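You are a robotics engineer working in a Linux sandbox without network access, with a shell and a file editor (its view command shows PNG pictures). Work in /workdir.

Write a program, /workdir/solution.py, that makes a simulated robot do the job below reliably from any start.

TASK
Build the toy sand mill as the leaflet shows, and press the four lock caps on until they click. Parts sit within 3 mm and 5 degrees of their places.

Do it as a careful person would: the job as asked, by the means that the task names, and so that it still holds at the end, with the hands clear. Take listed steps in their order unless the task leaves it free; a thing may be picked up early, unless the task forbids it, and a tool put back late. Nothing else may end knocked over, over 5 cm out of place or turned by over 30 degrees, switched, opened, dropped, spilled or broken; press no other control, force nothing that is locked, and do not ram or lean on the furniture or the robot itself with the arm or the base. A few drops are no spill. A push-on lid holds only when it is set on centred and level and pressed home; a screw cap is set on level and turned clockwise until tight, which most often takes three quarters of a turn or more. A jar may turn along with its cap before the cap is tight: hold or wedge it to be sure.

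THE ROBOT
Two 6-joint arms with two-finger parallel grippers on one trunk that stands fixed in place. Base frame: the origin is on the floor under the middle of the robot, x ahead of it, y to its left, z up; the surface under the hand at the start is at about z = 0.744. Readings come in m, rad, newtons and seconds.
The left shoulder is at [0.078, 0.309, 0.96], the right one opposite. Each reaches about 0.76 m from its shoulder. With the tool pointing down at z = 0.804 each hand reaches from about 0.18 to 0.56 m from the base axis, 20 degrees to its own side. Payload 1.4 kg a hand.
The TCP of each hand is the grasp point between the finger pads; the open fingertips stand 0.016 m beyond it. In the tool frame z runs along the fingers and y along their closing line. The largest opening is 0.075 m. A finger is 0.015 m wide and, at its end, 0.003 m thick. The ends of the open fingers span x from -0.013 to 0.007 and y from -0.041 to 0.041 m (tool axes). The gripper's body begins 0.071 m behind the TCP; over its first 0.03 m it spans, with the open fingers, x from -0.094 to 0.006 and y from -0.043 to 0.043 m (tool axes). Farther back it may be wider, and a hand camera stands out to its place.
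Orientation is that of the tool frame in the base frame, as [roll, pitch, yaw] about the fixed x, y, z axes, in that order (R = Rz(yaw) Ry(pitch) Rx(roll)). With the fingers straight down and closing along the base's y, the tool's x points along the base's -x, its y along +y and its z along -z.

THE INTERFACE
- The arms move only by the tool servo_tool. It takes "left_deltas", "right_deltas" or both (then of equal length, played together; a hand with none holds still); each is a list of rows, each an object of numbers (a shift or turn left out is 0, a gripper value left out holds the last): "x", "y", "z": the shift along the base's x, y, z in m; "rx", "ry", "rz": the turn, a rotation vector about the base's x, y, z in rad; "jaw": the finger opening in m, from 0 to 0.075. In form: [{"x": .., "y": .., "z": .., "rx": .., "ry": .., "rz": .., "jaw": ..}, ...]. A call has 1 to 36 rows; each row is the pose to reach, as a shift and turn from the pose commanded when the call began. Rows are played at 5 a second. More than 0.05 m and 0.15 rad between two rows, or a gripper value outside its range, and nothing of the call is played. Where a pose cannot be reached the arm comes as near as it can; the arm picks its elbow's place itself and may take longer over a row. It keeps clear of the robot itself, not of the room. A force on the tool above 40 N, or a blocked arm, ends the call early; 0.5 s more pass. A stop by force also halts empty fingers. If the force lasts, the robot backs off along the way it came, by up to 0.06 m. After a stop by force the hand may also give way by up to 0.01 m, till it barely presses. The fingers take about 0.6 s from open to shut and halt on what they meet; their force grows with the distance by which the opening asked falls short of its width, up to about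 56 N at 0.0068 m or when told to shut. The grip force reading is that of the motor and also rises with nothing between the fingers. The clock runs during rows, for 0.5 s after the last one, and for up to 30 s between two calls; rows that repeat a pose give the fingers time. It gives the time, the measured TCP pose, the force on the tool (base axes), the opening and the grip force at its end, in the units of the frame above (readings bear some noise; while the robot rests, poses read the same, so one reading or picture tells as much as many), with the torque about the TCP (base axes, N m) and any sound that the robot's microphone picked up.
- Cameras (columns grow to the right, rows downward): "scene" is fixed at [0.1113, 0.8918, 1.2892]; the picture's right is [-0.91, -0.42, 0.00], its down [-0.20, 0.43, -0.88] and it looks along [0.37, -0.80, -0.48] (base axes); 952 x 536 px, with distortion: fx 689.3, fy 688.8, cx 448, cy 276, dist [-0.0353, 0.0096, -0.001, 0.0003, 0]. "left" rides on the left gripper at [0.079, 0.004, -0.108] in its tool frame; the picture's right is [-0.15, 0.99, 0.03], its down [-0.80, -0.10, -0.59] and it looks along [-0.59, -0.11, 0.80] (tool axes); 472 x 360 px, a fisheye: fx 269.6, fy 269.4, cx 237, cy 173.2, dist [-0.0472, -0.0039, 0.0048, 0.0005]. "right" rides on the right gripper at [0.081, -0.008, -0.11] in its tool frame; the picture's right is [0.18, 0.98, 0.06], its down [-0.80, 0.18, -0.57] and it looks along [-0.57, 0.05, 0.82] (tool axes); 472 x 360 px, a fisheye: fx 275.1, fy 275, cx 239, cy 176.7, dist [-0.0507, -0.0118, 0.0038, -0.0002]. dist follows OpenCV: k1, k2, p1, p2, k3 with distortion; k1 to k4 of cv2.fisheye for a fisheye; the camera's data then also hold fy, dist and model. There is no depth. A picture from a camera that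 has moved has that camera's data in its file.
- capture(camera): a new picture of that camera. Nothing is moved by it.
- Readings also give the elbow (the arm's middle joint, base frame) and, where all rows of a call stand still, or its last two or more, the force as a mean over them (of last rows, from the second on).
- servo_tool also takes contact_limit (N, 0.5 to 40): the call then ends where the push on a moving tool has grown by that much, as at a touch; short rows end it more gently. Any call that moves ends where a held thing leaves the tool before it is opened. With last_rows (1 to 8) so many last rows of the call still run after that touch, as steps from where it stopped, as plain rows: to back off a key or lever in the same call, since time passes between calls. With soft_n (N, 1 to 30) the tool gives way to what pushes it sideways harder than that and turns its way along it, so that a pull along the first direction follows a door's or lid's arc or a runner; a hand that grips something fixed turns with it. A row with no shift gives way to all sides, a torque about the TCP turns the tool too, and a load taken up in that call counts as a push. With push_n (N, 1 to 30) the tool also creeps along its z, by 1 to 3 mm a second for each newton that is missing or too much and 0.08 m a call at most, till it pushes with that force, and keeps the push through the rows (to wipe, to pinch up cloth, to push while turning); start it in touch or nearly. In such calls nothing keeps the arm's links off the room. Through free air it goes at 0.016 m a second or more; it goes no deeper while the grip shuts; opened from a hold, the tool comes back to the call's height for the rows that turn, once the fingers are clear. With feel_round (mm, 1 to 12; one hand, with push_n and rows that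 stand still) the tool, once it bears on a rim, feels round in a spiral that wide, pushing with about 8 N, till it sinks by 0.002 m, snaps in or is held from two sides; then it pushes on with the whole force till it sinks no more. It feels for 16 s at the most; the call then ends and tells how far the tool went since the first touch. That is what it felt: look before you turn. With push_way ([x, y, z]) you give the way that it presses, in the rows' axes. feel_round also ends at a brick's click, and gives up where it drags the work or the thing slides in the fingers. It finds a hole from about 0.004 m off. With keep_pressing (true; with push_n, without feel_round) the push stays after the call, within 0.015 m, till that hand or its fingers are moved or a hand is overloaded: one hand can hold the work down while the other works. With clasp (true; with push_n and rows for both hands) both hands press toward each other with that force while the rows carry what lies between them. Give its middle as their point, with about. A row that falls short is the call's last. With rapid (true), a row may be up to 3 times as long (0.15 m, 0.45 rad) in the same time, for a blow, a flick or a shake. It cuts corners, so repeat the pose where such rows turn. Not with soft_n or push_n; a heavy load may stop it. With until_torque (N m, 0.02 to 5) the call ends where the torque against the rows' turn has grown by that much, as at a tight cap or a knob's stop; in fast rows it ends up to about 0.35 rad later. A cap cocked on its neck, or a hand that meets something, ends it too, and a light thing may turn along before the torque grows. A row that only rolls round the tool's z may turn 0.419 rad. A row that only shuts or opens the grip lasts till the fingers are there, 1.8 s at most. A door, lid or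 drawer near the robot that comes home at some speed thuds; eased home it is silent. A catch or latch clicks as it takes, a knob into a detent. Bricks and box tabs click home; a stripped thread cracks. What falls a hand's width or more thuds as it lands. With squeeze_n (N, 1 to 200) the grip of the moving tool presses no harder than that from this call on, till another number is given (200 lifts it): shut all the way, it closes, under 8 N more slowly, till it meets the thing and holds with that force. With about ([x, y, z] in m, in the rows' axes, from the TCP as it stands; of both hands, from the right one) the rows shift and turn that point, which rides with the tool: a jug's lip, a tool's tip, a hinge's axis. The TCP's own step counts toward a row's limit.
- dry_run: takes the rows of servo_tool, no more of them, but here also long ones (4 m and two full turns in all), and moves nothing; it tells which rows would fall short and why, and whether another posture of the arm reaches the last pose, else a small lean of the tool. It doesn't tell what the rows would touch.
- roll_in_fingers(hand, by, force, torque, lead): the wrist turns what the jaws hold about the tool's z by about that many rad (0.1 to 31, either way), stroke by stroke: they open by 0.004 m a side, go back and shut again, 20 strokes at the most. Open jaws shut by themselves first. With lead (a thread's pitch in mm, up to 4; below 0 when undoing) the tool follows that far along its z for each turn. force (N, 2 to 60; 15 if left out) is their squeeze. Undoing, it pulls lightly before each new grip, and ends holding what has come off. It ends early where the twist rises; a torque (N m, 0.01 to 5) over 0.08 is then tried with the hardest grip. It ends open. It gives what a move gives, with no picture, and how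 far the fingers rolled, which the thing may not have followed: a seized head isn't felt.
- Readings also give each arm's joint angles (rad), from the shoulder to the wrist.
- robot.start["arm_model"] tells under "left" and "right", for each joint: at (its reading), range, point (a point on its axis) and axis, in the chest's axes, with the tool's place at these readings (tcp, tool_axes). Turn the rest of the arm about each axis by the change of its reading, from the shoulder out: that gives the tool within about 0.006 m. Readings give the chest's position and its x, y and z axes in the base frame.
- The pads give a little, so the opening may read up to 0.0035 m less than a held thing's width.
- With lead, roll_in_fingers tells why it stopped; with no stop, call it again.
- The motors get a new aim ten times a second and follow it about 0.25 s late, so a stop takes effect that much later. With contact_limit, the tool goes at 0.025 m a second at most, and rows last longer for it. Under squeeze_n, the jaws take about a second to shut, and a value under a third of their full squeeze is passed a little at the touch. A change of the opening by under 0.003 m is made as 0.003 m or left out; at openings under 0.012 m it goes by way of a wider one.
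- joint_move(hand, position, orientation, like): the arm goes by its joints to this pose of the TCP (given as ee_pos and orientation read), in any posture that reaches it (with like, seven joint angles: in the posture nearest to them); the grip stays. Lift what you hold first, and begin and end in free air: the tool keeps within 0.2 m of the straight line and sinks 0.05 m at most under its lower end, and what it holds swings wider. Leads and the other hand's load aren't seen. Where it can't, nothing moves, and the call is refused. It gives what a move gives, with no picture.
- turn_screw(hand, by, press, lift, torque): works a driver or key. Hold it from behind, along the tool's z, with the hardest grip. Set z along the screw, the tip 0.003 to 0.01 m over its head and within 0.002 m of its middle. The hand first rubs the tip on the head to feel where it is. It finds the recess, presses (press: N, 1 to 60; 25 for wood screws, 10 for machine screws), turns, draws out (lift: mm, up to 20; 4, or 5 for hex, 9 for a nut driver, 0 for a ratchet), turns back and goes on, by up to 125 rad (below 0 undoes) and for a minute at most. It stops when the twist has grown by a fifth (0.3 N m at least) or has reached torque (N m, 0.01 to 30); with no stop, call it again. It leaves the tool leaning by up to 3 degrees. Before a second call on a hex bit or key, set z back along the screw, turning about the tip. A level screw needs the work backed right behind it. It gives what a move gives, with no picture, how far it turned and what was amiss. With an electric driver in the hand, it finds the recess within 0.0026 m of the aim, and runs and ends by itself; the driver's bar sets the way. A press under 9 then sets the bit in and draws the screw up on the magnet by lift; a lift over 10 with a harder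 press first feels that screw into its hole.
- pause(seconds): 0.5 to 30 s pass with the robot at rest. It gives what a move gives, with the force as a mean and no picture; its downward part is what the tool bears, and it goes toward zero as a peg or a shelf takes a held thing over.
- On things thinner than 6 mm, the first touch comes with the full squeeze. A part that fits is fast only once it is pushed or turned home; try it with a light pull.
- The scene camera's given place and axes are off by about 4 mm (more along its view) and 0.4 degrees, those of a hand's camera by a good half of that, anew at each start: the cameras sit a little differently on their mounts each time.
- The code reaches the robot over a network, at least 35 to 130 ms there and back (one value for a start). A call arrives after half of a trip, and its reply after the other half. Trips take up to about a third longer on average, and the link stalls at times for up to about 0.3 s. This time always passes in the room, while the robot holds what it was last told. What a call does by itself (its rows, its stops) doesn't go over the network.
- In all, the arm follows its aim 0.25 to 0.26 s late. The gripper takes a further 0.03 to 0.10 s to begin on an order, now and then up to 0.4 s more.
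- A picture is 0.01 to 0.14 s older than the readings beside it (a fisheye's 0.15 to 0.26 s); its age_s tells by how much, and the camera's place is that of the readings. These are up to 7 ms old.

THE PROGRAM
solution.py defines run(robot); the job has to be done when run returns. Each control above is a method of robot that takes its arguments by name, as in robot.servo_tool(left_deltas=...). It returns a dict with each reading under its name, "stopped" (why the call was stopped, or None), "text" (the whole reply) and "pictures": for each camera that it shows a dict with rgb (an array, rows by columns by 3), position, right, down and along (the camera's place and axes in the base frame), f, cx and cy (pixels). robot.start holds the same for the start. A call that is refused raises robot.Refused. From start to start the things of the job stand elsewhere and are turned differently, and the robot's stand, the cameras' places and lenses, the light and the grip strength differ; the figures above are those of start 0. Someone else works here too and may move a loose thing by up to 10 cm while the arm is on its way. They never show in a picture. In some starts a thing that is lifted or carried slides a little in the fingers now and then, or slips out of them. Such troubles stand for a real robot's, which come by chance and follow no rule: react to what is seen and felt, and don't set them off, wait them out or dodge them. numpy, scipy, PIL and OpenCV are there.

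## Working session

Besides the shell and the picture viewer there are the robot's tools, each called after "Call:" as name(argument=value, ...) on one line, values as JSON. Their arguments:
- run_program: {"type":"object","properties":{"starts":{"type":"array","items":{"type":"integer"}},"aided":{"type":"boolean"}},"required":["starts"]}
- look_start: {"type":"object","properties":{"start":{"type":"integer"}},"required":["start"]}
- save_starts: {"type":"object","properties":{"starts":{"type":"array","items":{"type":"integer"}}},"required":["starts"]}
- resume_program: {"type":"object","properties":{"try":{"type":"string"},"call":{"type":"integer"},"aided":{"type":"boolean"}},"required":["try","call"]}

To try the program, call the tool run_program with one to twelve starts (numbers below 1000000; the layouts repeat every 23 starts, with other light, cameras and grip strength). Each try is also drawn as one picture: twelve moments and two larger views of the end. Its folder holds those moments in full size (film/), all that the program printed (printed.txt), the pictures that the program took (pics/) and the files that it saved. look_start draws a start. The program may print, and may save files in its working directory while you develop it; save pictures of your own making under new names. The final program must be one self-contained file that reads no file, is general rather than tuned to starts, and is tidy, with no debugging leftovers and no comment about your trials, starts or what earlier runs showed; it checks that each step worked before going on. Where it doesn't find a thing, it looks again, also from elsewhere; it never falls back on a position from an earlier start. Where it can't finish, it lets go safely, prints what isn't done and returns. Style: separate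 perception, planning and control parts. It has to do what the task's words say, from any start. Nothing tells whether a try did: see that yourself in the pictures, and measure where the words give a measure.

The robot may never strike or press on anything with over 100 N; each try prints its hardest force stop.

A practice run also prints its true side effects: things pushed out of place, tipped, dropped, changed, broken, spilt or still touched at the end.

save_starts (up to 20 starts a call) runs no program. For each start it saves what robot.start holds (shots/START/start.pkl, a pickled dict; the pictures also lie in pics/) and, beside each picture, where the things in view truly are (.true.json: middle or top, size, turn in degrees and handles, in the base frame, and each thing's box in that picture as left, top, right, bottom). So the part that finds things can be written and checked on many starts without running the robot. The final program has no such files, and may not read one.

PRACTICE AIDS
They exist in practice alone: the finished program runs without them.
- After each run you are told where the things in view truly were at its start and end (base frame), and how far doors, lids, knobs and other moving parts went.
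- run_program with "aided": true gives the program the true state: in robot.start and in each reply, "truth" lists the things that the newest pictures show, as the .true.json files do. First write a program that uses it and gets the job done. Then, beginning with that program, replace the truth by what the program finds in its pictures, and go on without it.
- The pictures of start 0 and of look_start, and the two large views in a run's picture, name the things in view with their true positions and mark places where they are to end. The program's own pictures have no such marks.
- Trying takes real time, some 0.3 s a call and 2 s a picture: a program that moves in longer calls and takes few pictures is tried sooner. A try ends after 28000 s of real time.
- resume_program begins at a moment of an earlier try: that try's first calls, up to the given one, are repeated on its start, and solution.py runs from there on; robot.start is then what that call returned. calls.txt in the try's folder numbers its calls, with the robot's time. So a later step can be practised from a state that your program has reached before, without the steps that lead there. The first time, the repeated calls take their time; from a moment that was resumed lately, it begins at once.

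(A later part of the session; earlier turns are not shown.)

```bash
cd /workdir && ls && wc -l src/*.py && sed -n 1,200p src/c_vision.py
```

```text
__pycache__
att.py
bak
cal.py
cases.py
cs
d.sh
dat
dev.py
dims.json
ed.py
endpics.py
final.sh
g.py
gm.py
gz.py
hs
kin.pkl
layouts.pkl
lib.py
mk.sh
mv.sh
o1
o2
o3
o4
p.py
pics
plot.py
r62.sh
runs
shots
solution.py
src
st.py
start0
sv
t1.py
t10.py
t11.py
t12.py
t13.py
t14.py
t15.py
t16.py
t17.py
t18.py
t19.py
t2.py
t20.py
t21.py
t22.py
t23.py
t24.py
t25.py
t26.py
t27.py
t28.py
t29.py
t3.py
t30.py
t31.py
t32.py
t33.py
t34.py
t35.py
t36.py
t37.py
t38.py
t39.py
t4.py
t40.py
t41.py
t42.py
t43.py
t44.py
t45.py
t46.py
t47.py
t48.py
t49.py
t5.py
t50.py
t51.py
t52.py
t53.py
t54.py
t55.py
t56.py
t57.py
t58.py
t6.py
t60.py
t61.py
t62.py
t63.py
t64.py
t65.py
t66.py
t67.py
t68.py
t69.py
t7.py
t70.py
t71.py
t72.py
t73.py
t74.py
t8.py
t80.py
t81.py
t82.py
t83.py
t84.py
t85.py
t86.py
t87.py
t88.py
t89.py
t9.py
t90.py
t91.py
t92.py
t93.py
t94.py
t95.py
t96.py
t97.py
t98.py
tools.py
v
   181 src/a_head.py
   200 src/b_shapes.py
    97 src/b_shapes_dev.py
   211 src/c_vis_dev.py
   308 src/c_vision.py
   824 src/d_world.py
    19 src/e0.py
    39 src/e1.py
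    27 src/e2.py
    51 src/e3.py
   571 src/e_plan.py
   172 src/f_control.py
   493 src/g_task.py
     6 src/h_run.py
    39 src/x_dbg.py
    13 src/x_drop.py
    26 src/x_log.py
    14 src/x_run.py
  3291 total


# ======================================================================================
# Perception: pictures, colours and edges
# ======================================================================================

PAINT = {"base": "blue", "short": "red", "sieve": "red", "small": "orange", "tall": "green", "big": "yellow",
         "hopper": "yellow", "cap": "purple", "deck": "white"}
# Range of hue in degrees, the chroma that a paint departs toward from the table top's, and by how much.
COLOURS = {"blue": (195, 246, (-0.41, -0.33), 0.75), "red": (-25, 26, (0.68, 0.08), 0.48),
           "orange": (0, 37, (0.6, 0.22), 0.38), "yellow": (27, 66, (0.47, 0.49), 0.38),
           "green": (80, 160, (-0.19, 0.45), 0.48), "purple": (243, 344, (0.4, -0.3), 0.36)}
USUAL_TABLE = np.array([0.2, 0.16])


def chroma(rgb):
    """Hue and saturation as a point in the plane."""
    r, g, b = rgb[..., 0], rgb[..., 1], rgb[..., 2]
    top = np.maximum(np.maximum(r, g), b) + 6
    return np.stack([(r - (g + b) / 2) / top, (g - b) * 0.866 / top], -1)


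def likeness(colours, paint, table):
    """How much chroma values look like a paint rather than like the table, from 0 to 1."""
    if paint == "white":
        way = -unit(table + [0.05, 0.04])
        near = np.clip((0.24 - np.linalg.norm(colours - (table + 0.18 * way), axis=-1)) / 0.08, 0, 1)
        return near * np.clip(((colours - table) @ way - 0.05) / 0.06, 0, 1)
    low, high, toward, contrast = COLOURS[paint]
    hue = np.degrees(np.arctan2(colours[..., 1], colours[..., 0]))
    inside = (high - low) / 2 - np.abs(wrap(hue - (low + high) / 2, 360))
    strength = (colours - table) @ unit(toward - table) / contrast
    return np.clip(0.5 + inside / 8, 0, 1) * np.clip((strength - 0.3) / 0.4, 0, 1)


class Picture:
    """A picture, its lens, and the arms' postures when it was taken."""

    def __init__(self, name, data, postures):
        self.name, self.postures = name, dict(postures)
        self.rgb = np.ascontiguousarray(data["rgb"])
        self.height, self.width = self.rgb.shape[:2]
        self.focal = np.array([data["f"], data.get("fy", data["f"])], float)
        self.middle = np.array([data["cx"], data["cy"]], float)
        self.dist = np.array(data.get("dist", np.zeros(5)), float)
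        self.fisheye = data.get("model") == "fisheye"
        u, _, vt = np.linalg.svd(np.array([data["right"], data["down"], data["along"]], float).T)
        self.stated = self.camera = pose(data["position"], u @ vt)
        self.table = USUAL_TABLE
        self.matches = {}

    def project(self, points):
        k = self.dist
        if self.fisheye:
            r = np.hypot(points[:, 0], points[:, 1]) + 1e-12
            angle = np.arctan2(r, points[:, 2])
            a = np.minimum(angle, 1.3) ** 2
            flat = points[:, :2] * (angle * (1 + a * (k[0] + a * (k[1] + a * (k[2] + a * k[3])))) / r)[:, None]
        else:
            x, y = (points[:, :2] / np.maximum(points[:, 2:], 1e-3)).T
            a = np.minimum(x * x + y * y, 1.5)
            gain = 1 + a * (k[0] + a * (k[1] + a * k[4]))
            flat = np.c_[x * gain + 2 * k[2] * x * y + k[3] * (a + 2 * x * x),
                         y * gain + k[2] * (a + 2 * y * y) + 2 * k[3] * x * y]
        return flat * self.focal + self.middle

    def rays(self, pixels):
        flat = (np.asarray(pixels, float) - self.middle) / self.focal
        k = self.dist
        if self.fisheye:
            r = np.hypot(flat[:, 0], flat[:, 1]) + 1e-12
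            angle = r
            for _ in range(6):
                a = np.minimum(angle, 1.3) ** 2
                angle = r / (1 + a * (k[0] + a * (k[1] + a * (k[2] + a * k[3]))))
            return np.c_[flat * (np.sin(angle) / r)[:, None], np.cos(angle)]
        guess = np.c_[flat, np.ones(len(flat))]
        for _ in range(4):
            guess[:, :2] += flat - (self.project(guess) - self.middle) / self.focal
        return unit(guess)

    def locate(self, points):
        """Pixels of points in the room."""
        return self.project(apply(inverse(self.camera), points))

    def inside(self, pixels, margin=3):
        u, v = pixels[..., 0], pixels[..., 1]
        ok = (u > margin) & (v > margin) & (u < self.width - 1 - margin) & (v < self.height - 1 - margin)
        if self.fisheye:
            ok &= np.hypot(u - self.middle[0], v - self.middle[1]) < 0.94 * self.focal[0] - margin
        return ok

    def sample(self, pixels):
        return cv2.remap(self.rgb, pixels.astype(np.float32), None, cv2.INTER_LINEAR,
                         borderMode=cv2.BORDER_REPLICATE).astype(np.float32)

    def table_tint(self, spot):
        """The chroma of the table top around a spot on it, or None if too little of it shows."""
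        pixels = self.locate(spot + level(np.vstack([circle(r, 60) for r in np.arange(0.08, 0.22, 0.015)]), 0))
        rgb = self.sample(pixels[None])[0][self.inside(pixels)]
        colours = chroma(rgb)
        plausible = (np.linalg.norm(colours - USUAL_TABLE, axis=1) < 0.19) & (rgb.max(1) > 100)
        return np.median(colours[plausible], 0) if plausible.sum() > 60 else None


def shown(pictures, part):
    """True or False where pictures tell whether a part is where it is believed to be, else None.
    Parts of the mill hide each other, so for them one good view is enough."""
    counts, shares = np.array([picture.matches.get(part, (0, 0.0)) for picture in pictures]).T
    enough = 0.42 if part.faint else 0.55
    if part.built and np.any((counts >= 15) & (shares >= enough)):
        return True
    return None if counts.sum() < (25 if part.built else 10) else bool(counts @ shares >= enough * counts.sum())


def landmarks(picture):
    """The share of the standing parts' edges that a picture matches, and how many separate things match."""
    matches = [(part, count, share) for part, (count, share) in picture.matches.items() if part.holder not in HANDS]
    total = sum(count for _, count, _ in matches)
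    things = {part.holder or part for part, count, share in matches if count >= 10 and share > 0.6}
    return sum(count * share for _, count, share in matches) / total if total >= 30 else 1.0, len(things)


def first_hits(bodies, rays):
    """Index of and distance to the nearest body on each ray. A body is (kind, pose in the camera, scale)."""
    def cone(to, radius):
        reach = to @ to - radius ** 2
        return math.sqrt(reach) if reach > 0 else -np.inf

    which, depth = np.full(len(rays), -1), np.full(len(rays), np.inf)
    for index, (kind, T, scale) in enumerate(bodies):
        shape = SHAPES[kind]
        eye = -T[:3, :3].T @ T[:3, 3] / scale
        near = np.flatnonzero(rays @ (T[:3, :3] @ (shape.centre - eye)) > cone(shape.centre - eye, shape.radius))
        if not len(near):
            continue
        local = rays[near] @ T[:3, :3]
        for piece in shape.pieces:
            some = np.flatnonzero(local @ (piece.centre - eye) > cone(piece.centre - eye, piece.radius))
            if not len(some):
                continue
            height = piece.planes[:, :3] @ eye + piece.planes[:, 3]
            front = height > 0
            if not front.any():
                continue
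            nearness = (piece.planes[:, :3] / -height[:, None]) @ local[some].T
            enter, leave = nearness[front].min(0), nearness[~front].max(0)
            hit = (enter > 0) & (enter >= leave)
            rows, distance = near[some[hit]], scale / enter[hit]
            closer = distance < depth[rows]
            which[rows[closer]], depth[rows[closer]] = index, distance[closer]
    return which, depth


def loops(shape, eye):
    """The closed outlines of a shape as seen from a point, each with its wall's depth if it is a mark, else -1."""
    for piece in shape.pieces:
        if piece.edged:
            way = piece.centre - eye
            way /= math.sqrt(way @ way)
            side = skew(way)[:, 2 if abs(way[2]) < 0.9 else 0]
            seen = (piece.corners - eye) @ np.array([side, skew(way) @ side, way]).T
            if seen[:, 2].min() > 0.005:
                flat = (seen[:, :2] / seen[:, 2:]).astype(np.float32)
                yield piece.corners[cv2.convexHull(flat, clockwise=False, returnPoints=False)[:, 0]], -1
    yield from (mark for mark in shape.marks if eye[2] > mark[0][0, 2])


class Outline:
    """Points on the visible outlines of some bodies, each with its outward direction in the picture."""

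    def __init__(self, picture, bodies, wanted, spacing=3.0):
        rows = [(np.zeros(0, int), np.zeros(0)) + (np.zeros((0, 3)),) * 4]
        for index in wanted:
            kind, T, scale = bodies[index]
            for local, ahead, wall in self.trace(picture, SHAPES[kind], T, scale, spacing):
                rows.append((np.full(len(local), index), np.full(len(local), wall), local,
                             *(apply(T, p * scale) for p in (local, ahead, local - max(wall, 0) / 2 * EZ))))
        self.body, wall, self.local, self.point, ahead, below = (np.concatenate(c) for c in zip(*rows))
        self.pixel, self.is_mark = picture.project(self.point), wall >= 0
        along = unit(picture.project(ahead) - self.pixel)
        self.normal = np.c_[along[:, 1], -along[:, 0]]
        # Where a mark's wall shows, the light decides whether its top or its foot makes the edge.
        self.vague = np.maximum(((picture.project(below) - self.pixel) * self.normal).sum(1), 0)
        walled = self.vague > 0
        self.local[walled, 2] -= wall[walled] / 2
        self.point[walled], self.pixel[walled] = below[walled], picture.project(below[walled])
        self.keep(picture.inside(self.pixel, 4) & (self.point[:, 2] > 0.01))
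        self.keep(self.visible(picture, bodies))

    @staticmethod
    def trace(picture, shape, T, scale, spacing):
        centre = apply(T, shape.centre * scale)
        size = 1.2 * shape.radius / np.linalg.norm(centre) * picture.focal[0]
        if not picture.inside(picture.project(centre[None]), -size)[0]:
            return
        eye = -T[:3, :3].T @ T[:3, 3] / scale
        for loop, wall in loops(shape, eye):
            loop = np.concatenate([loop, loop[:1]])
            length = np.linalg.norm(np.diff(unit(loop - eye), axis=0), axis=1) * picture.focal[0] + 1e-9
```

```bash
cd /workdir && ls shots | wc -l && ls shots | tr '\n' ' ' && ls shots/163 shots/163/pics && cat lib.py && cat final.sh mk.sh
```

```text
199
0 1 10 1001 1002 1003 1004 1005 1006 1007 1008 1009 1010 1011 1012 1013 1014 1015 1016 1017 1018 1019 1020 1021 1022 1023 1024 1025 1026 1027 1028 1029 1030 1031 1032 1033 1034 1035 1036 1037 1038 1039 1040 1041 1042 1043 1044 1045 1046 1047 1048 1049 1050 1051 1052 1053 1054 1055 1056 1057 1058 1059 1060 1061 1062 1063 1064 1065 1066 1067 1068 1069 1070 1071 1072 1073 1074 1075 1076 1077 1078 1079 1080 1081 1082 1083 1084 1085 1086 1087 1088 1089 1090 1091 1092 1093 1094 1095 1096 1097 1098 1099 11 1100 1101 1102 1103 1104 1105 1106 1107 1108 1109 1110 1111 1112 1113 1114 1115 1116 1117 1118 1119 1120 1121 1122 1123 1124 1125 1126 1127 1128 1129 1130 1131 1132 1133 1134 1135 1136 1137 1138 1139 1140 1141 1142 1143 1144 1145 1146 1147 1148 1149 1150 1151 1152 1153 1154 1155 1156 1157 1158 1159 12 13 14 15 16 163 17 18 19 2 20 21 22 23 24 25 27 28 3 30 34 36 37 38 39 4 40 46 5 57 6 62 7 8 80 9 shots/163:
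pics
start.pkl

shots/163/pics:
000_left.json
000_left.png
000_left.true.json
000_right.json
000_right.png
000_right.true.json
000_scene.json
000_scene.png
000_scene.true.json
import os
os.environ['OMP_NUM_THREADS']=os.environ['OPENBLAS_NUM_THREADS']='1'
from tools import *
import time
for f in sorted(glob.glob(os.environ.get('SRC','/workdir/src')+'/[a-h]_*.py')):
    if 'dev' not in f: exec(compile(open(f).read(),f,'exec'))
KIND={v:k for k,v in NAMES.items()}
LAY=pickle.load(open('/workdir/layouts.pkl','rb'));LAY[11]=LAY[34]
def truth_parts(things):
    things=[t for t in things if t['name'] in KIND]
    z=np.mean([t['centre'][2]-t['size'][2]/2 for t in things]);s=[t['size'][0] for t in things if t['name']=='mill base'][0]/0.182
    return [(KIND[t['name']],pose(t['centre'][:2]+[t['centre'][2] if 'wheel' in t['name'] else z],rot(EZ*np.radians(t['yaw'])))) for t in things],z,s
def compare(w,lay):
    parts,z,s=truth_parts(LAY[lay%23]);A=[];B=[];Y=[]
    for p in w.known():
        T=w.where(p);t=min((t for k,t in parts if k==p.kind),key=lambda t:np.linalg.norm(t[:3,3]-T[:3,3]))
        A.append(complex(*T[:2,3]));B.append(complex(*t[:2,3]));Y.append(0 if p.kind in ROUND else np.degrees(wrap(heading(T)-heading(t),np.pi)))
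    A,B=np.array(A),np.array(B);c=np.polyfit(A,B,1);e=np.abs(np.polyval(c,A)-B)*1000
    return 'missing %s dz %.1f ds %.4f gauge %.1fmm %.4f worst %.1f mm (%s) yaw %.1f'%([p.kind for p in w.parts if not p.known],(w.table_height-z)*1000,w.scale-s,np.abs((A-B).mean())*1000,abs(c[0]),e.max(),w.known()[e.argmax()].kind,np.abs(Y).max())
def overlay(w,pic,k=2):
    now=w.postures;w.postures=pic.postures;cam,th=w.view(pic);w.postures=now
    B=[(kd,inverse(pic.camera)@cam@T if kd in KIT else T,s) for kd,T,s in w.bodies(th)]
    return draw(pic,B,k)
def draw(pic,B,k=2):
    ol=Outline(pic,B,range(len(B)));im=cv2.resize(pic.rgb,None,fx=k,fy=k,interpolation=cv2.INTER_CUBIC)
    for p in ol.pixel: cv2.circle(im,tuple(((p+.5)*k*16-8).astype(int).tolist()),14,(0,255,255),-1,cv2.LINE_AA,4)
    return im
class Replay:
    """Feeds logged replies to a checkpointed builder."""
    def __init__(s,run,call):
        import pickle
        exec(open('/workdir/src/x_dbg.py').read(),globals());globals()['DBG']=sys.stdout
        s.dir=glob.glob(f'/workdir/runs/{run}')[0];s.L=loadq(s.dir+'/log.pkl');s.b=load_checkpoint(f'{s.dir}/ck/{call}.pkl');s.n=call;s.w=s.b.world
    def next(s):
        while True:
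            s.n+=1;n,kw,o=s.L[s.n]
            if n=='capture': d=o['pictures'][kw['camera']];return Picture(kw['camera'],dict(d,rgb=cv2.imdecode(d['rgb'],1)),s.w.postures)
            for h in HANDS:
                if 'jaw' in kw.get(h+'_deltas',[{}])[0]: s.b.rig.arms[h].gripping=kw[h+'_deltas'][0]['jaw']==0
            s.b.rig.read(o)
    def part(s,kind): return [p for p in s.w.parts if p.kind==kind]
def load_case(path):
    class U(pickle.Unpickler):
        def persistent_load(self, k): return SHAPES[k[1:]] if k[0] == 'S' else globals()[k[1:]]
    return U(open(path, 'rb')).load()
def dbg(*a): print(*a)
Part.faint=False
#!/bin/bash
# builds the final solution
cat $(ls src/[a-h]_*.py | grep -v dev) | grep -v '# dev$' > solution.py && python3 -m py_compile solution.py && grep -n "dbg\|# dev\|open(\"\|open('" solution.py; wc -l solution.py
#!/bin/bash
# mk.sh dev-tail : builds a dev solution
cat $(ls src/[a-h]_*.py | grep -v dev) src/x_log.py "$@" > solution.py && python3 -m py_compile solution.py
```

```bash
cd /workdir && sed -n 200,308p src/c_vision.py
```

```text
            length = np.linalg.norm(np.diff(unit(loop - eye), axis=0), axis=1) * picture.focal[0] + 1e-9
            ends = np.cumsum(length)
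            count = max(int(ends[-1] / spacing), 4)
            at = (np.arange(count) + 0.5) * ends[-1] / count
            k = np.searchsorted(ends, at)
            pace = (loop[k + 1] - loop[k]) / length[k, None]
            local = loop[k + 1] - pace * (ends[k] - at)[:, None]
            yield local, local + 0.05 * pace, wall

    def visible(self, picture, bodies):
        """Which points are neither hidden nor in front of something of the same colour."""
        offsets = np.array([-3.0, -0.8, 1.0, 3.0])
        probes = self.pixel + self.normal * offsets[:, None, None]
        which, depth = (a.reshape(4, -1) for a in first_hits(bodies, picture.rays(probes.reshape(-1, 2))))
        paints = np.array([PAINT.get(b[0], "dark").replace("orange", "red") for b in bodies] + [""])
        distance = np.linalg.norm(self.point, axis=1)
        own = (which[1] == self.body) & ((which[0] == self.body) | (depth[0] > distance))
        clear = ((paints[which[2:]] != paints[self.body]) & (depth[2:] > distance - 0.006)).all(0)
        on_face = (depth > distance - 0.002 - 4 * np.abs(offsets[:, None]) * distance / picture.focal[0]).all(0)
        on_tip = (paints[self.body] != "dark") | (self.local[:, 2] > np.where(self.local[:, 0] < -0.01, -0.02, -0.008))
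        return own & on_tip & np.where(self.is_mark, on_face, clear)

    def keep(self, mask):
        for name, value in list(vars(self).items()):
            setattr(self, name, value[mask])

    def profiles(self, picture, offsets):
        spots = self.pixel[:, None] + self.normal[:, None] * offsets[..., None]
        along = np.c_[-self.normal[:, 1], self.normal[:, 0]][:, None] * 0.6
        return (picture.sample(spots + along) + picture.sample(spots - along)) / 2

    def seek(self, picture, bodies, reach):
        """Find each point's edge within its reach (pixels): its weight, and the plane of sight that holds it."""
        self.weight, self.plane = np.zeros(0), np.zeros((0, 3))
        if not len(self.body):
            return
        paints = np.array([PAINT.get(b[0], "dark") for b in bodies])[self.body]
        rough, clearness = self.colour_step(picture, paints, reach + self.vague)
        found, steepness = self.steepest(picture, rough, (paints != "dark") & (paints != "white"))
        edge = self.pixel + self.normal * found[:, None]
        self.weight = np.clip((clearness - 0.2) / 0.3, 0, 1) * np.clip(steepness / 6, 0, 1) * picture.inside(edge)
        beside = edge + np.c_[-self.normal[:, 1], self.normal[:, 0]] * 0.5
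        self.plane = unit(np.cross(picture.rays(beside), picture.rays(edge)))
        self.plane *= picture.focal[0] / np.linalg.norm(self.point, axis=1, keepdims=True)

    def colour_step(self, picture, paints, reach):
        """Where along each normal the body's colour ends, and how clearly."""
        half = int(math.ceil(reach.max()))
        offsets = np.arange(-half - 3.0, half + 4.0)
        rgb = self.profiles(picture, offsets[None])
        like = np.zeros(rgb.shape[:2])
        for paint in np.unique(paints):
            some = rgb[paints == paint]
            if paint == "dark":
                light = some.max(2)
                value = np.clip(1.5 - (light - np.minimum(light.min(1, keepdims=True), 100)) / 35, 0, 1)
            else:
                value = likeness(chroma(some), paint, picture.table)
            if paint == "white":
                light = np.log(some.min(2) + 8)
                brightest = ndimage.maximum_filter1d(light * (value > 0.5), 9, axis=1)
                value *= np.clip(1.15 + (light - brightest) / 0.35, 0, 1)
            like[paints == paint] = value
        steps = ndimage.correlate1d(like, np.array([1, 1, 1, 0, -1, -1, -1]) / 3, axis=1)[:, 3:-3]
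        share = offsets[3:-3] / reach[:, None]
        best = (steps * (1 - 0.5 * share ** 2) - 9 * (np.abs(share) > 1)).argmax(1)
        return offsets[3:-3][best], steps[np.arange(len(best)), best]

    def steepest(self, picture, rough, coloured):
        """The edge to a fraction of a pixel. On coloured bodies, mere shading counts for little."""
        offsets = np.arange(-8, 9) * 0.5
        rgb = self.profiles(picture, rough[:, None] + offsets)
        own = rgb[:, 2:5].mean(1)
        change, shade = rgb[:, -5:-2].mean(1) - own, unit(own)
        change -= 0.75 * coloured[:, None] * shade * (change * shade).sum(1, keepdims=True)
        signal = np.einsum("nkc,nc->nk", rgb, unit(change))
        slope = signal[:, 2:] - signal[:, :-2]
        window = slope[:, 3:-3].argmax(1)[:, None] + np.arange(7)
        slope = np.take_along_axis(slope, window, 1)
        mass = np.maximum(slope - 0.4 * slope[:, 3:4], 0) + 1e-6
        return rough + (mass * offsets[1:-1][window]).sum(1) / mass.sum(1), slope[:, 3]

    def equations(self, index, T, scale, swell, spread):
        """One body's residuals in pixels, their slopes by its twist, scale and swell, their weights for a robust
        fit with this spread, and how well each point is matched."""
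        own = self.body == index
        arm = self.local[own] @ T[:3, :3].T
        point, plane = arm * scale + T[:3, 3], self.plane[own]
        slopes = np.c_[plane, np.cross(point, plane), (plane * arm).sum(1), np.ones(len(point))]
        residual, vague = (plane * point).sum(1) + swell, self.vague[own]
        weight = self.weight[own] / (spread ** 2 + residual ** 2 + (3 * vague) ** 2)
        return residual, slopes, weight, self.weight[own] * (np.abs(residual) < 2.2 * spread + vague)

    def common_shift(self, picture, bodies, reach):
        """Seek the edges at the one shift of the whole picture that puts the outlines best on their colours.
        Gives its length."""
        paints = np.array([PAINT.get(b[0], "dark") for b in bodies])[self.body]
        colours = chroma(cv2.blur(picture.rgb, (5, 5)).astype(np.float32))
        steps = np.arange(-reach, reach + 1, 2.5)
        shifts = np.stack(np.meshgrid(steps, steps), -1).reshape(-1, 1, 2)
        score = -4 * (shifts[:, 0] ** 2).sum(1) / reach ** 2
        for paint in set(paints) & set(COLOURS):
            like = likeness(colours, paint, picture.table).astype(np.float32)
            for sign in (1, -1):
                spots = (self.pixel - sign * 3.5 * self.normal)[paints == paint] + shifts
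                score += sign * cv2.remap(like, spots.astype(np.float32), None, cv2.INTER_NEAREST,
                                          borderMode=cv2.BORDER_REPLICATE).sum(1)
        self.pixel = self.pixel + shifts[score.argmax()] * (paints != "dark")[:, None]
        return np.linalg.norm(shifts[score.argmax()])
```

```bash
cd /workdir && sed -n 1,430p src/d_world.py
```

```text
# ======================================================================================
# Perception: one Kalman filter over the parts, the cameras and the arms' true geometry
# ======================================================================================

Posture = collections.namedtuple("Posture", "joints lag gap gripping")


class Guess:
    """A pose, with the slopes of its twist by the filter's state."""

    def __init__(self, T, slopes):
        self.T, self.slopes = T, slopes

    def __matmul__(self, other):
        if isinstance(other, Guess):
            return Guess(self.T @ other.T, self.slopes + adjoint(self.T) @ other.slopes)
        return Guess(self.T @ other, self.slopes)

    def inverse(self):
        T = inverse(self.T)
        return Guess(T, -adjoint(T) @ self.slopes)


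class Node:
    """An uncertain pose: six numbers of the state shift it and turn it about a pivot."""

    def __init__(self, world, T, sigmas):
        self.world, self.index = world, world.allot(sigmas)
        self.reference, self.pivot = T, T[:3, 3]

    def reset(self, T, sigmas, pivot=None):
        self.reference, self.pivot = T, T[:3, 3] if pivot is None else np.asarray(pivot, float)
        self.world.x[self.index] = 0
        self.world.P[self.index] = self.world.P[:, self.index] = 0
        self.loosen(sigmas)

    def loosen(self, sigmas):
        self.world.P[self.index, self.index] += np.square(sigmas)

    def guess(self):
        x = self.world.x[self.index]
        slopes = np.zeros((6, len(self.world.x)))
        slopes[:, self.index] = adjoint(pose(self.pivot + x[:3]))
        return Guess(pose(self.pivot + x[:3], rot(x[3:])) @ shifted(self.reference, -self.pivot), slopes)


class ArmModel:
    """Where the tool truly is for given joint readings: offsets, sag and backlash in the joints, a shift of the tool
    as far as the joints allow it, and a wandering rest in both."""

    TERMS = np.array([[0.025, 0.015, 0.015, 0.06, 0.05, 0.06],      # offset
                      [0.004, 0.006, 0.006, 0.006, 0.006, 0.003],   # gain
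                      [0, 0.0015, 0.0015, 0.002, 0.002, 0],         # sag per N m
                      [0, 0.002, 0.002, 0.002, 0.002, 0],           # backlash taken up by weight
                      [0.002, 0.0015, 0.0015, 0.002, 0.002, 0.002]])  # backlash taken up by friction
    WANDER = np.array([0.0013, 0.0012, 0.0015, 0.002, 0.002, 0.002, 0.0002, 0.0002, 0.0001])
    ASTRAY = np.array([0.01] * 6 + [0.007, 0.007, 0.004])
    MASSES = np.array([1.5, 1.0, 0.47, 0.4, 0.7])

    def __init__(self, world, kinematics, mount):
        self.world, self.kin = world, kinematics
        self.terms, self.wander = world.allot(self.TERMS.ravel()), world.allot(self.WANDER)
        self.shift = world.allot([0.04, 0.02, 0.02])
        self.stand = Node(world, pose(kinematics.origin), [0.003, 0.003, 0.003, 0.012, 0.015, 0])
        self.flange = Node(world, np.eye(4), [0.0015, 0.001, 0.002, 0.004, 0.004, 0])
        self.mount = Node(world, mount, [0.002] * 3 + [0.004] * 3)

    def anchor(self, q):
        """Take in that with these readings the fingertips are within some millimetres of where they are read."""
        tool, P = self.tool(q), self.world.P
        slopes = adjoint(pose(-tool.T[:3, 3]))[:3] @ tool.slopes
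        P -= P @ slopes.T @ np.linalg.solve(slopes @ P @ slopes.T + 0.007 ** 2 * np.eye(3), slopes @ P)

    def drift(self, q, travel):
        """What the model doesn't explain changes as the joints travel, and is largest at full stretch."""
        kept = np.exp(-np.r_[travel, [travel[2]] * 3] / 0.12 - min(travel.max() / 0.04, 0.1))
        size = self.WANDER * np.r_[np.ones(6), [1 + 35 * max(0.85 - q[2], 0)] * 3]
        x, P = self.world.x, self.world.P
        x[self.wander] *= kept
        P[self.wander] *= kept[:, None]
        P[:, self.wander] *= kept
        P[self.wander, self.wander] += (1 - kept ** 2) * size ** 2

    def weight_torques(self, q):
        _, points, axes = self.kin.chain(q)
        centres = np.vstack([(points[1:5] + points[2:]) / 2, points[5] + 0.08 * axes[5]])
        moments = np.array([self.MASSES[max(j - 1, 0):] @ (centres[max(j - 1, 0):] - points[j]) for j in range(6)])
        return 9.81 * (moments[:, 0] * axes[:, 1] - moments[:, 1] * axes[:, 0])

    def corrected(self, q, lag):
        """The true joint angles, and their slopes by the state."""
        torques, J = self.weight_torques(q), self.kin.jacobian(q)
        features = np.r_[np.ones(6), q - [0, 0.4, 1.4, 1, 0, 0], torques - [0, 6, 5, 0, 0, 0],
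                         np.tanh(torques / [1, 0.3, 0.3, 0.08, 0.08, 1]), lag]
        slopes = np.zeros((6, len(self.world.x)))
        slopes[:, self.terms], slopes[:, self.wander[:6]] = np.tile(np.eye(6), len(self.TERMS)) * features, np.eye(6)
        slopes[:, self.shift] = np.linalg.solve(J.T @ J + 0.028 ** 2 * np.eye(6), J[:3].T)
        return q + slopes @ self.world.x, slopes

    def footing(self):
        return self.stand.guess() @ pose(-self.kin.origin)

    def tool(self, q, lag=np.zeros(6)):
        q, slopes = self.corrected(q, lag)
        T, points, axes = self.kin.chain(q)
        slopes = np.vstack([np.cross(points, axes).T, axes.T]) @ slopes
        slopes[:3, self.wander[6:]] = np.eye(3)
        return self.footing() @ Guess(shifted(T, self.world.x[self.wander[6:]]), slopes) @ self.flange.guess()

    def true_joints(self, T):
        """The true joint angles for one tool pose or a stack of them."""
        return self.kin.inverse(inverse(self.footing().T) @ T @ inverse(self.flange.guess().T))

    def slack(self, T):
        """Distance from the joints' limits, which hold for the readings too, at a tool pose or a stack of them."""
        read = self.true_joints(pose(-self.world.x[self.shift]) @ T) - self.world.x[self.terms[:6]]
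        return np.minimum(self.kin.slack(self.true_joints(T)), self.kin.slack(read))

    def joints_for(self, T, lag=np.zeros(6)):
        """Joint readings for a true tool pose, or for the nearest one that the arm reaches."""
        q = self.kin.nearest(T)
        for _ in range(3):
            q = self.kin.nearest(moved(T, difference(self.kin.forward(q), self.tool(q, lag).T)))
        return q


class Part:
    """A part of the kit. Its holder is None on the table, a hand's name, or the part that it sits on.
    Its mishaps are the tool poses at which handling it went wrong. It is faint once it has been overlooked."""

    def __init__(self, kind, node):
        self.kind, self.node, self.shape = kind, node, SHAPES[kind]
        self.holder, self.known, self.built = None, False, kind == "base"
        self.mishaps, self.votes, self.faint = {hand: [] for hand in HANDS}, 0, False

    def play(self):
        """How far it may have moved unnoticed."""
        if self.holder in HANDS:
            return np.array([0.0015, 0.0005, 0.0015, 0.02, 0.04, 0.02])
        if self.holder is None:
            lean = 0.04 if self.kind in WHEELS else 0.002
            return np.array([0.002, 0.002, 0.0001, lean, lean, 0.03])
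        return np.array([0.0006, 0.0006, 0.001, 0.012, 0.3 if self.kind in WHEELS else 0.012, 0.012])


class Silhouette:
    """A grid of a picture's rays around a part, each with how much its colour speaks for or against the part."""

    def __init__(self, world, picture, part, margin, count):
        camera, things = world.view(picture)
        others = [body for thing, body in zip(things, world.bodies(things)) if thing[0] is not part]
        self.kind, self.eye, self.scale, self.count = part.kind, inverse(camera), world.scale, count
        centre = apply(self.eye, world.middle(part))
        self.steps = np.linspace(-1, 1, count) * (part.shape.radius + margin) / np.linalg.norm(centre)
        self.facing = pose(turn=turning(centre, EZ))
        rays = unit(box(self.steps, self.steps, [1])) @ self.facing[:3, :3]
        pixels = picture.project(rays)
        gain = likeness(chroma(picture.sample(pixels[None])[0]), PAINT[part.kind], picture.table) - 0.5
        which, depth = first_hits(others, rays)
        explained = np.array([PAINT.get(body[0]) == PAINT[part.kind] for body in others] + [False])[which]
        self.rays, self.depth = rays, np.where(picture.inside(pixels), depth, 0)
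        self.gain = np.where(explained, np.minimum(gain, 0), gain)

    def gains(self, T):
        """Those of the rays on which the part would show at this pose."""
        return self.gain[first_hits([(self.kind, self.eye @ T, self.scale)], self.rays)[1] < self.depth]

    def votes(self, points):
        """The gains of the rays through points in the room, or zero where these don't show."""
        points = apply(self.facing @ self.eye, points)
        cells = (points[:, :2] / np.maximum(points[:, 2:], 1e-3) - self.steps[0]) / (self.steps[1] - self.steps[0])
        within = np.clip(cells, 0, self.count - 1)
        index = np.rint(within).astype(int) @ [self.count, 1]
        return self.gain[index] * (within == cells).all(1) * (np.linalg.norm(points, axis=1) < self.depth[index])


class World:
    SIZE = 220
    BLUR = {"yellow": 0.3, "orange": 0.25, "dark": 0.5}

    def __init__(self, start):
        self.x, self.P, self.used = np.zeros(self.SIZE), np.zeros((self.SIZE, self.SIZE)), 0
        self.rng = np.random.default_rng(0)
        self.table = Node(self, pose([0, 0, 0.742]), [0, 0, 0.008, 0, 0, 0])
        self.size_index = self.allot([0.025])[0]
        self.swell = dict(zip(("scene",) + HANDS, self.allot([0.15] * 3)))
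        self.x[list(self.swell.values())] = -0.18
        stated = {name: Picture(name, data, {}).stated for name, data in start["pictures"].items()}
        self.scene_camera = Node(self, stated["scene"], [0.005] * 3 + [0.008] * 3)
        self.arms = {h: ArmModel(self, Kinematics(h, start), inverse(read_pose(start, h)) @ stated[h]) for h in HANDS}
        self.parts = [Part(kind, Node(self, np.eye(4), [0] * 6)) for kind, count in KIT.items() for _ in range(count)]
        self.base, self.hopper, self.sieve = (part for part in self.parts if part.kind in ("base", "hopper", "sieve"))
        for arm in self.arms.values():
            arm.anchor(arm.kin.joints(start))
        self.postures, self.tints, self.first_doubt = {}, {name: [] for name in stated}, self.P.copy()

    def allot(self, sigmas):
        index = np.arange(self.used, self.used + len(sigmas))
        self.P[index, index] = np.square(sigmas)
        self.used += len(sigmas)
        return index

    @property
    def scale(self):
        return 1 + self.x[self.size_index]

    @property
    def table_height(self):
        return self.table.guess().T[2, 3]

    def known(self):
        return [part for part in self.parts if part.known and (part.holder is not self.base or self.base.known)]

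    def held(self, hand):
        return next((part for part in self.known() if part.holder == hand), None)

    def frame(self, holder, cache=None):
        cache = {} if cache is None else cache
        if holder not in cache:
            if holder is None:
                cache[holder] = self.table.guess()
            elif holder in HANDS:
                cache[holder] = self.arms[holder].tool(*self.postures[holder][:2])
            else:
                cache[holder] = self.frame(holder.holder, cache) @ holder.node.guess()
        return cache[holder]

    def where(self, thing):
        """Pose of a part or of a hand's tool."""
        return self.frame(thing).T

    def middle(self, part):
        return apply(self.where(part), part.shape.centre * self.scale)

    def scene(self):
        return [(part, self.where(part)) for part in self.known()]

    def attach(self, part, holder, T, doubt=1.0, pivot=None):
        """From now on the part rides on this holder, at about this pose in the room."""
        local = inverse(self.where(holder)) @ (unrolled(part.kind, T) if holder is None else T)
        part.holder, part.known, part.votes = holder, True, 0
        part.node.reset(local, part.play() * doubt, pivot)

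    def resting(self, part, T):
        """This pose, lowered or raised until the part touches the table."""
        return shifted(T, EZ * (self.table_height - apply(T, part.shape.corners * self.scale)[:, 2].min()))

    def lay(self, part, T, doubt=2.0):
        """Take the part to rest on the table, turned like this pose."""
        free = 8 if part.kind in WHEELS or T[2, 2] < 0.95 else 1
        self.attach(part, None, self.resting(part, T), np.array([doubt, doubt, free, min(free, 3), min(free, 3), doubt]))

    def discover(self, part, T):
        """Take in a lost part's pose, turned as near to its last one as its symmetry allows. It may be propped up."""
        T = min(T @ symmetries(part.kind), key=lambda twin: apart(twin, self.where(part)))
        if apart(self.resting(part, T), T) < 0.001 and np.abs(LEANS[part.kind] - lean_of(part.kind, T)).min() < 0.001:
            self.lay(part, T)
        else:
            self.attach(part, None, T, 2.0)
            part.node.loosen([0, 0, 0.002, 0.06, 0.06, 0])

    def suppose(self, part, T):
        """The part is to be looked for near this pose."""
        self.attach(part, None, T)
        part.known = False

    def lose(self, part):
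        """The part is somewhere on the table, likely near the spot under its last place."""
        self.suppose(part, self.resting(part, pose(self.where(part)[:3, 3])))

    def advance(self, postures):
        """Take in new readings."""
        for hand, posture in postures.items():
            self.arms[hand].drift(posture.joints, np.abs(posture.joints - self.postures.get(hand, posture).joints))
        self.postures = dict(postures)

    def view(self, picture):
        """The camera's pose, and each body's owner, kind and pose in the camera."""
        cache = {}
        if picture.name == "scene":
            camera = self.scene_camera.guess()
        else:
            camera = self.frame(picture.name, cache) @ self.arms[picture.name].mount.guess()
        eye = camera.inverse()
        things = [(part, part.kind, eye @ self.frame(part, cache)) for part in self.known()]
        for hand, posture in self.postures.items():
            tool = eye @ self.frame(hand, cache)
            things += [(hand, "finger+", tool @ pose(EY * posture.gap / 2)),
                       (hand, "finger-", tool @ pose(-EY * posture.gap / 2)), (None, "palm", tool)]
            if hand != picture.name:
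                things.append((None, "bracket", tool))
                things += [(None, kind, eye @ T) for kind, T in self.arms[hand].kin.limbs(posture.joints)]
        return camera.T, things + [(None, "beam", eye)]

    def bodies(self, things):
        return [(kind, guess.T, self.scale if kind in KIT else 1.0) for _, kind, guess in things]

    def learn_table(self, picture):
        """Each camera's idea of the table's colour comes from around the base."""
        tint = picture.table_tint(self.where(self.base)[:3, 3]) if self.base.known else None
        tints = self.tints[picture.name]
        if tint is not None:
            tints.append(tint)
        picture.table = np.median(tints or [USUAL_TABLE], 0)

    def observe(self, picture, watched=()):
        """Fit the state to a picture. Where most of a hand's picture doesn't match, the arm's model is doubted first."""
        self.advance(picture.postures)
        picture.camera = self.view(picture)[0]
        self.learn_table(picture)
        x, P = self.x.copy(), self.P
        fitted = self.fit(picture, [])
        if picture.name in HANDS and landmarks(picture)[0] < 0.45:
            x, P = self.realigned(picture, x, P)
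            self.x, self.P = x.copy(), P
            fitted = self.fit(picture, [])
        self.seek_odd_parts(picture, watched, x, P, fitted)
        if self.sieve_is_nested():
            self.match_sieve(picture)

    def realigned(self, picture, x, P):
        """This state with the hand's camera set free and moved, if that makes several things match; else as it is."""
        wander = self.arms[picture.name].wander
        self.x, self.P = x.copy(), P.copy()
        self.P[wander, wander] += ArmModel.ASTRAY ** 2
        for _ in range(2):
            self.fit(picture, [])
        share, count = landmarks(picture)
        if share < 0.65 or count < 2:
            return x, P
        x[wander] = self.x[wander]
        return x, self.P

    def seek_odd_parts(self, picture, watched, x, P, fitted):
        """Parts that don't match a fit from this state are sought in widening circles, and then left out.
        Whether a part has moved in a hand is for that hand's camera to tell."""
        afar = [part for part in self.parts if part.holder in HANDS and part.holder != picture.name]
        (posterior, misfits), strikes, ignored = fitted, collections.Counter(), []
        for _ in range(4):
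            odd = [part for part, misfit in misfits.items() if part not in ignored
                   and (misfit > 22 or ((part in watched or strikes[part]) and shown([picture], part) is False))]
            if not odd:
                break
            strikes.update({part: 3 if part in afar else 1 for part in odd})
            self.x, self.P = x.copy(), P.copy()
            for part, count in strikes.items():
                part.node.loosen(part.play() * (0, 1, 3.5, 0)[count])
            ignored = [part for part in strikes if strikes[part] == 3]
            posterior, misfits = self.fit(picture, ignored)
        self.P = posterior
        for part in ignored:
            picture.matches[part] = (picture.matches.get(part, (0,))[0] * (part not in afar), 0.0)

    def fit(self, picture, ignored):
        """An iterated filter update on the edges. Gives the new covariance and each part's misfit."""
        prior, limit = self.x.copy(), None
        posterior, misfits = self.P, {}
        for _ in range(9):
            things = self.view(picture)[1]
            bodies = self.bodies(things)
            outline = self.telling_edges(picture, things)
            if not len(outline.body):
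                break
            reach, shift = self.reach(picture, outline, things), 0.0
            if limit is None:
                limit = min(reach.max(), 18.0)
                sure = np.percentile(np.append(reach[outline.body < len(self.known())], 50), 20)
                if sure > 14:
                    shift = outline.common_shift(picture, bodies, min(1.5 * sure, 65))
            reach = np.clip(reach, 2.5, max(limit, 2.5))
            outline.seek(picture, bodies, reach)
            for again, allowance in enumerate((2 * shift, 0.0)):
                things = self.view(picture)[1] if again else things
                H, g, misfits = self.normal_equations(picture, outline, things, reach + allowance, ignored)
                posterior = np.linalg.solve(np.eye(self.SIZE) + self.P @ H, self.P)
                self.x = prior - posterior @ (g + H @ (prior - self.x))
            if limit <= 2.5:
                break
            limit /= 1.7
        picture.camera = self.view(picture)[0]
        return (posterior + posterior.T) / 2, misfits

    def sieve_is_nested(self):
        """Whether the sieve is in or just over the mill's hopper, where its edges are mixed up with the rim's."""
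        return ({self.sieve, self.hopper} <= set(self.known()) and self.hopper.holder is self.base
                and np.linalg.norm((self.where(self.sieve) - self.where(self.hopper))[:3, 3]) < (HOPPER_HEIGHT + 10) * MM)

    def match_sieve(self, picture):
        """In the hopper the sieve is matched by its silhouette. Once it is let go, the hands' pictures vote on how
        it rests."""
        sieve, silhouette = self.sieve, Silhouette(self, picture, self.sieve, 0.006, 100)
        if sieve.holder is self.base and picture.name in HANDS:
            rests = [self.where(self.hopper) @ pose(T[:3, 3] * self.scale, T[:3, :3]) for T in SIEVE_RESTS]
            votes = sieve.votes + np.array([silhouette.gains(T).sum() for T in rests])
            self.attach(sieve, self.base, rests[votes.argmax()])
            sieve.votes = votes
            dbg("      votes", votes[7:].max() - votes[:7].max())  # dev
        gains = silhouette.gains(self.where(sieve))
        picture.matches[sieve] = len(gains) // 30, min(2 * (gains > 0).sum() / max(len(gains), 1), 1.0)

    def telling_edges(self, picture, things):
        """The outlines of the parts and of the camera's own empty fingers, but for those that mislead: inside the
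        filled hopper, on the sieve's knob in the fingers' shade, and on its glossy disc when seen edge on."""
        nested = self.sieve_is_nested()
        outline = Outline(picture, self.bodies(things), [
            index for index, (owner, kind, _) in enumerate(things)
            if kind in KIT or (owner == picture.name and not self.postures[owner].gripping)])
        for index, (owner, _, guess) in enumerate(things):
            others, radius, height = outline.body != index, np.hypot(*outline.local.T[:2]), outline.local[:, 2]
            if owner is self.sieve:
                glare = abs(unit(inverse(guess.T)[:3, 3])[2]) < (0.1 if picture.name in HANDS else 0.4)
                outline.keep(others | ~(nested | np.where(height > 0.003, owner.holder in HANDS, glare)))
            elif owner is self.hopper and nested:
                outline.keep(others | (radius > (HOPPER_RADIUS - 1) * MM) | (height < 2 * SPOUT_HEIGHT * MM))
        return outline

    def reach(self, picture, outline, things):
        """How far from each outline point its edge may lie, in pixels."""
        reach = np.zeros(len(outline.body))
        across = (picture.rays(outline.pixel + outline.normal) - unit(outline.point)) * picture.focal[0] ** 2
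        across /= np.linalg.norm(outline.point, axis=1, keepdims=True)
        slopes = np.c_[across, np.cross(outline.point, across)]
        for index in np.unique(outline.body):
            own, twist = outline.body == index, things[index][2].slopes
            variance = ((slopes[own] @ (twist @ self.P @ twist.T)) * slopes[own]).sum(1)
            reach[own] = 2.5 + 2.5 * np.sqrt(np.abs(variance))
        return reach
```

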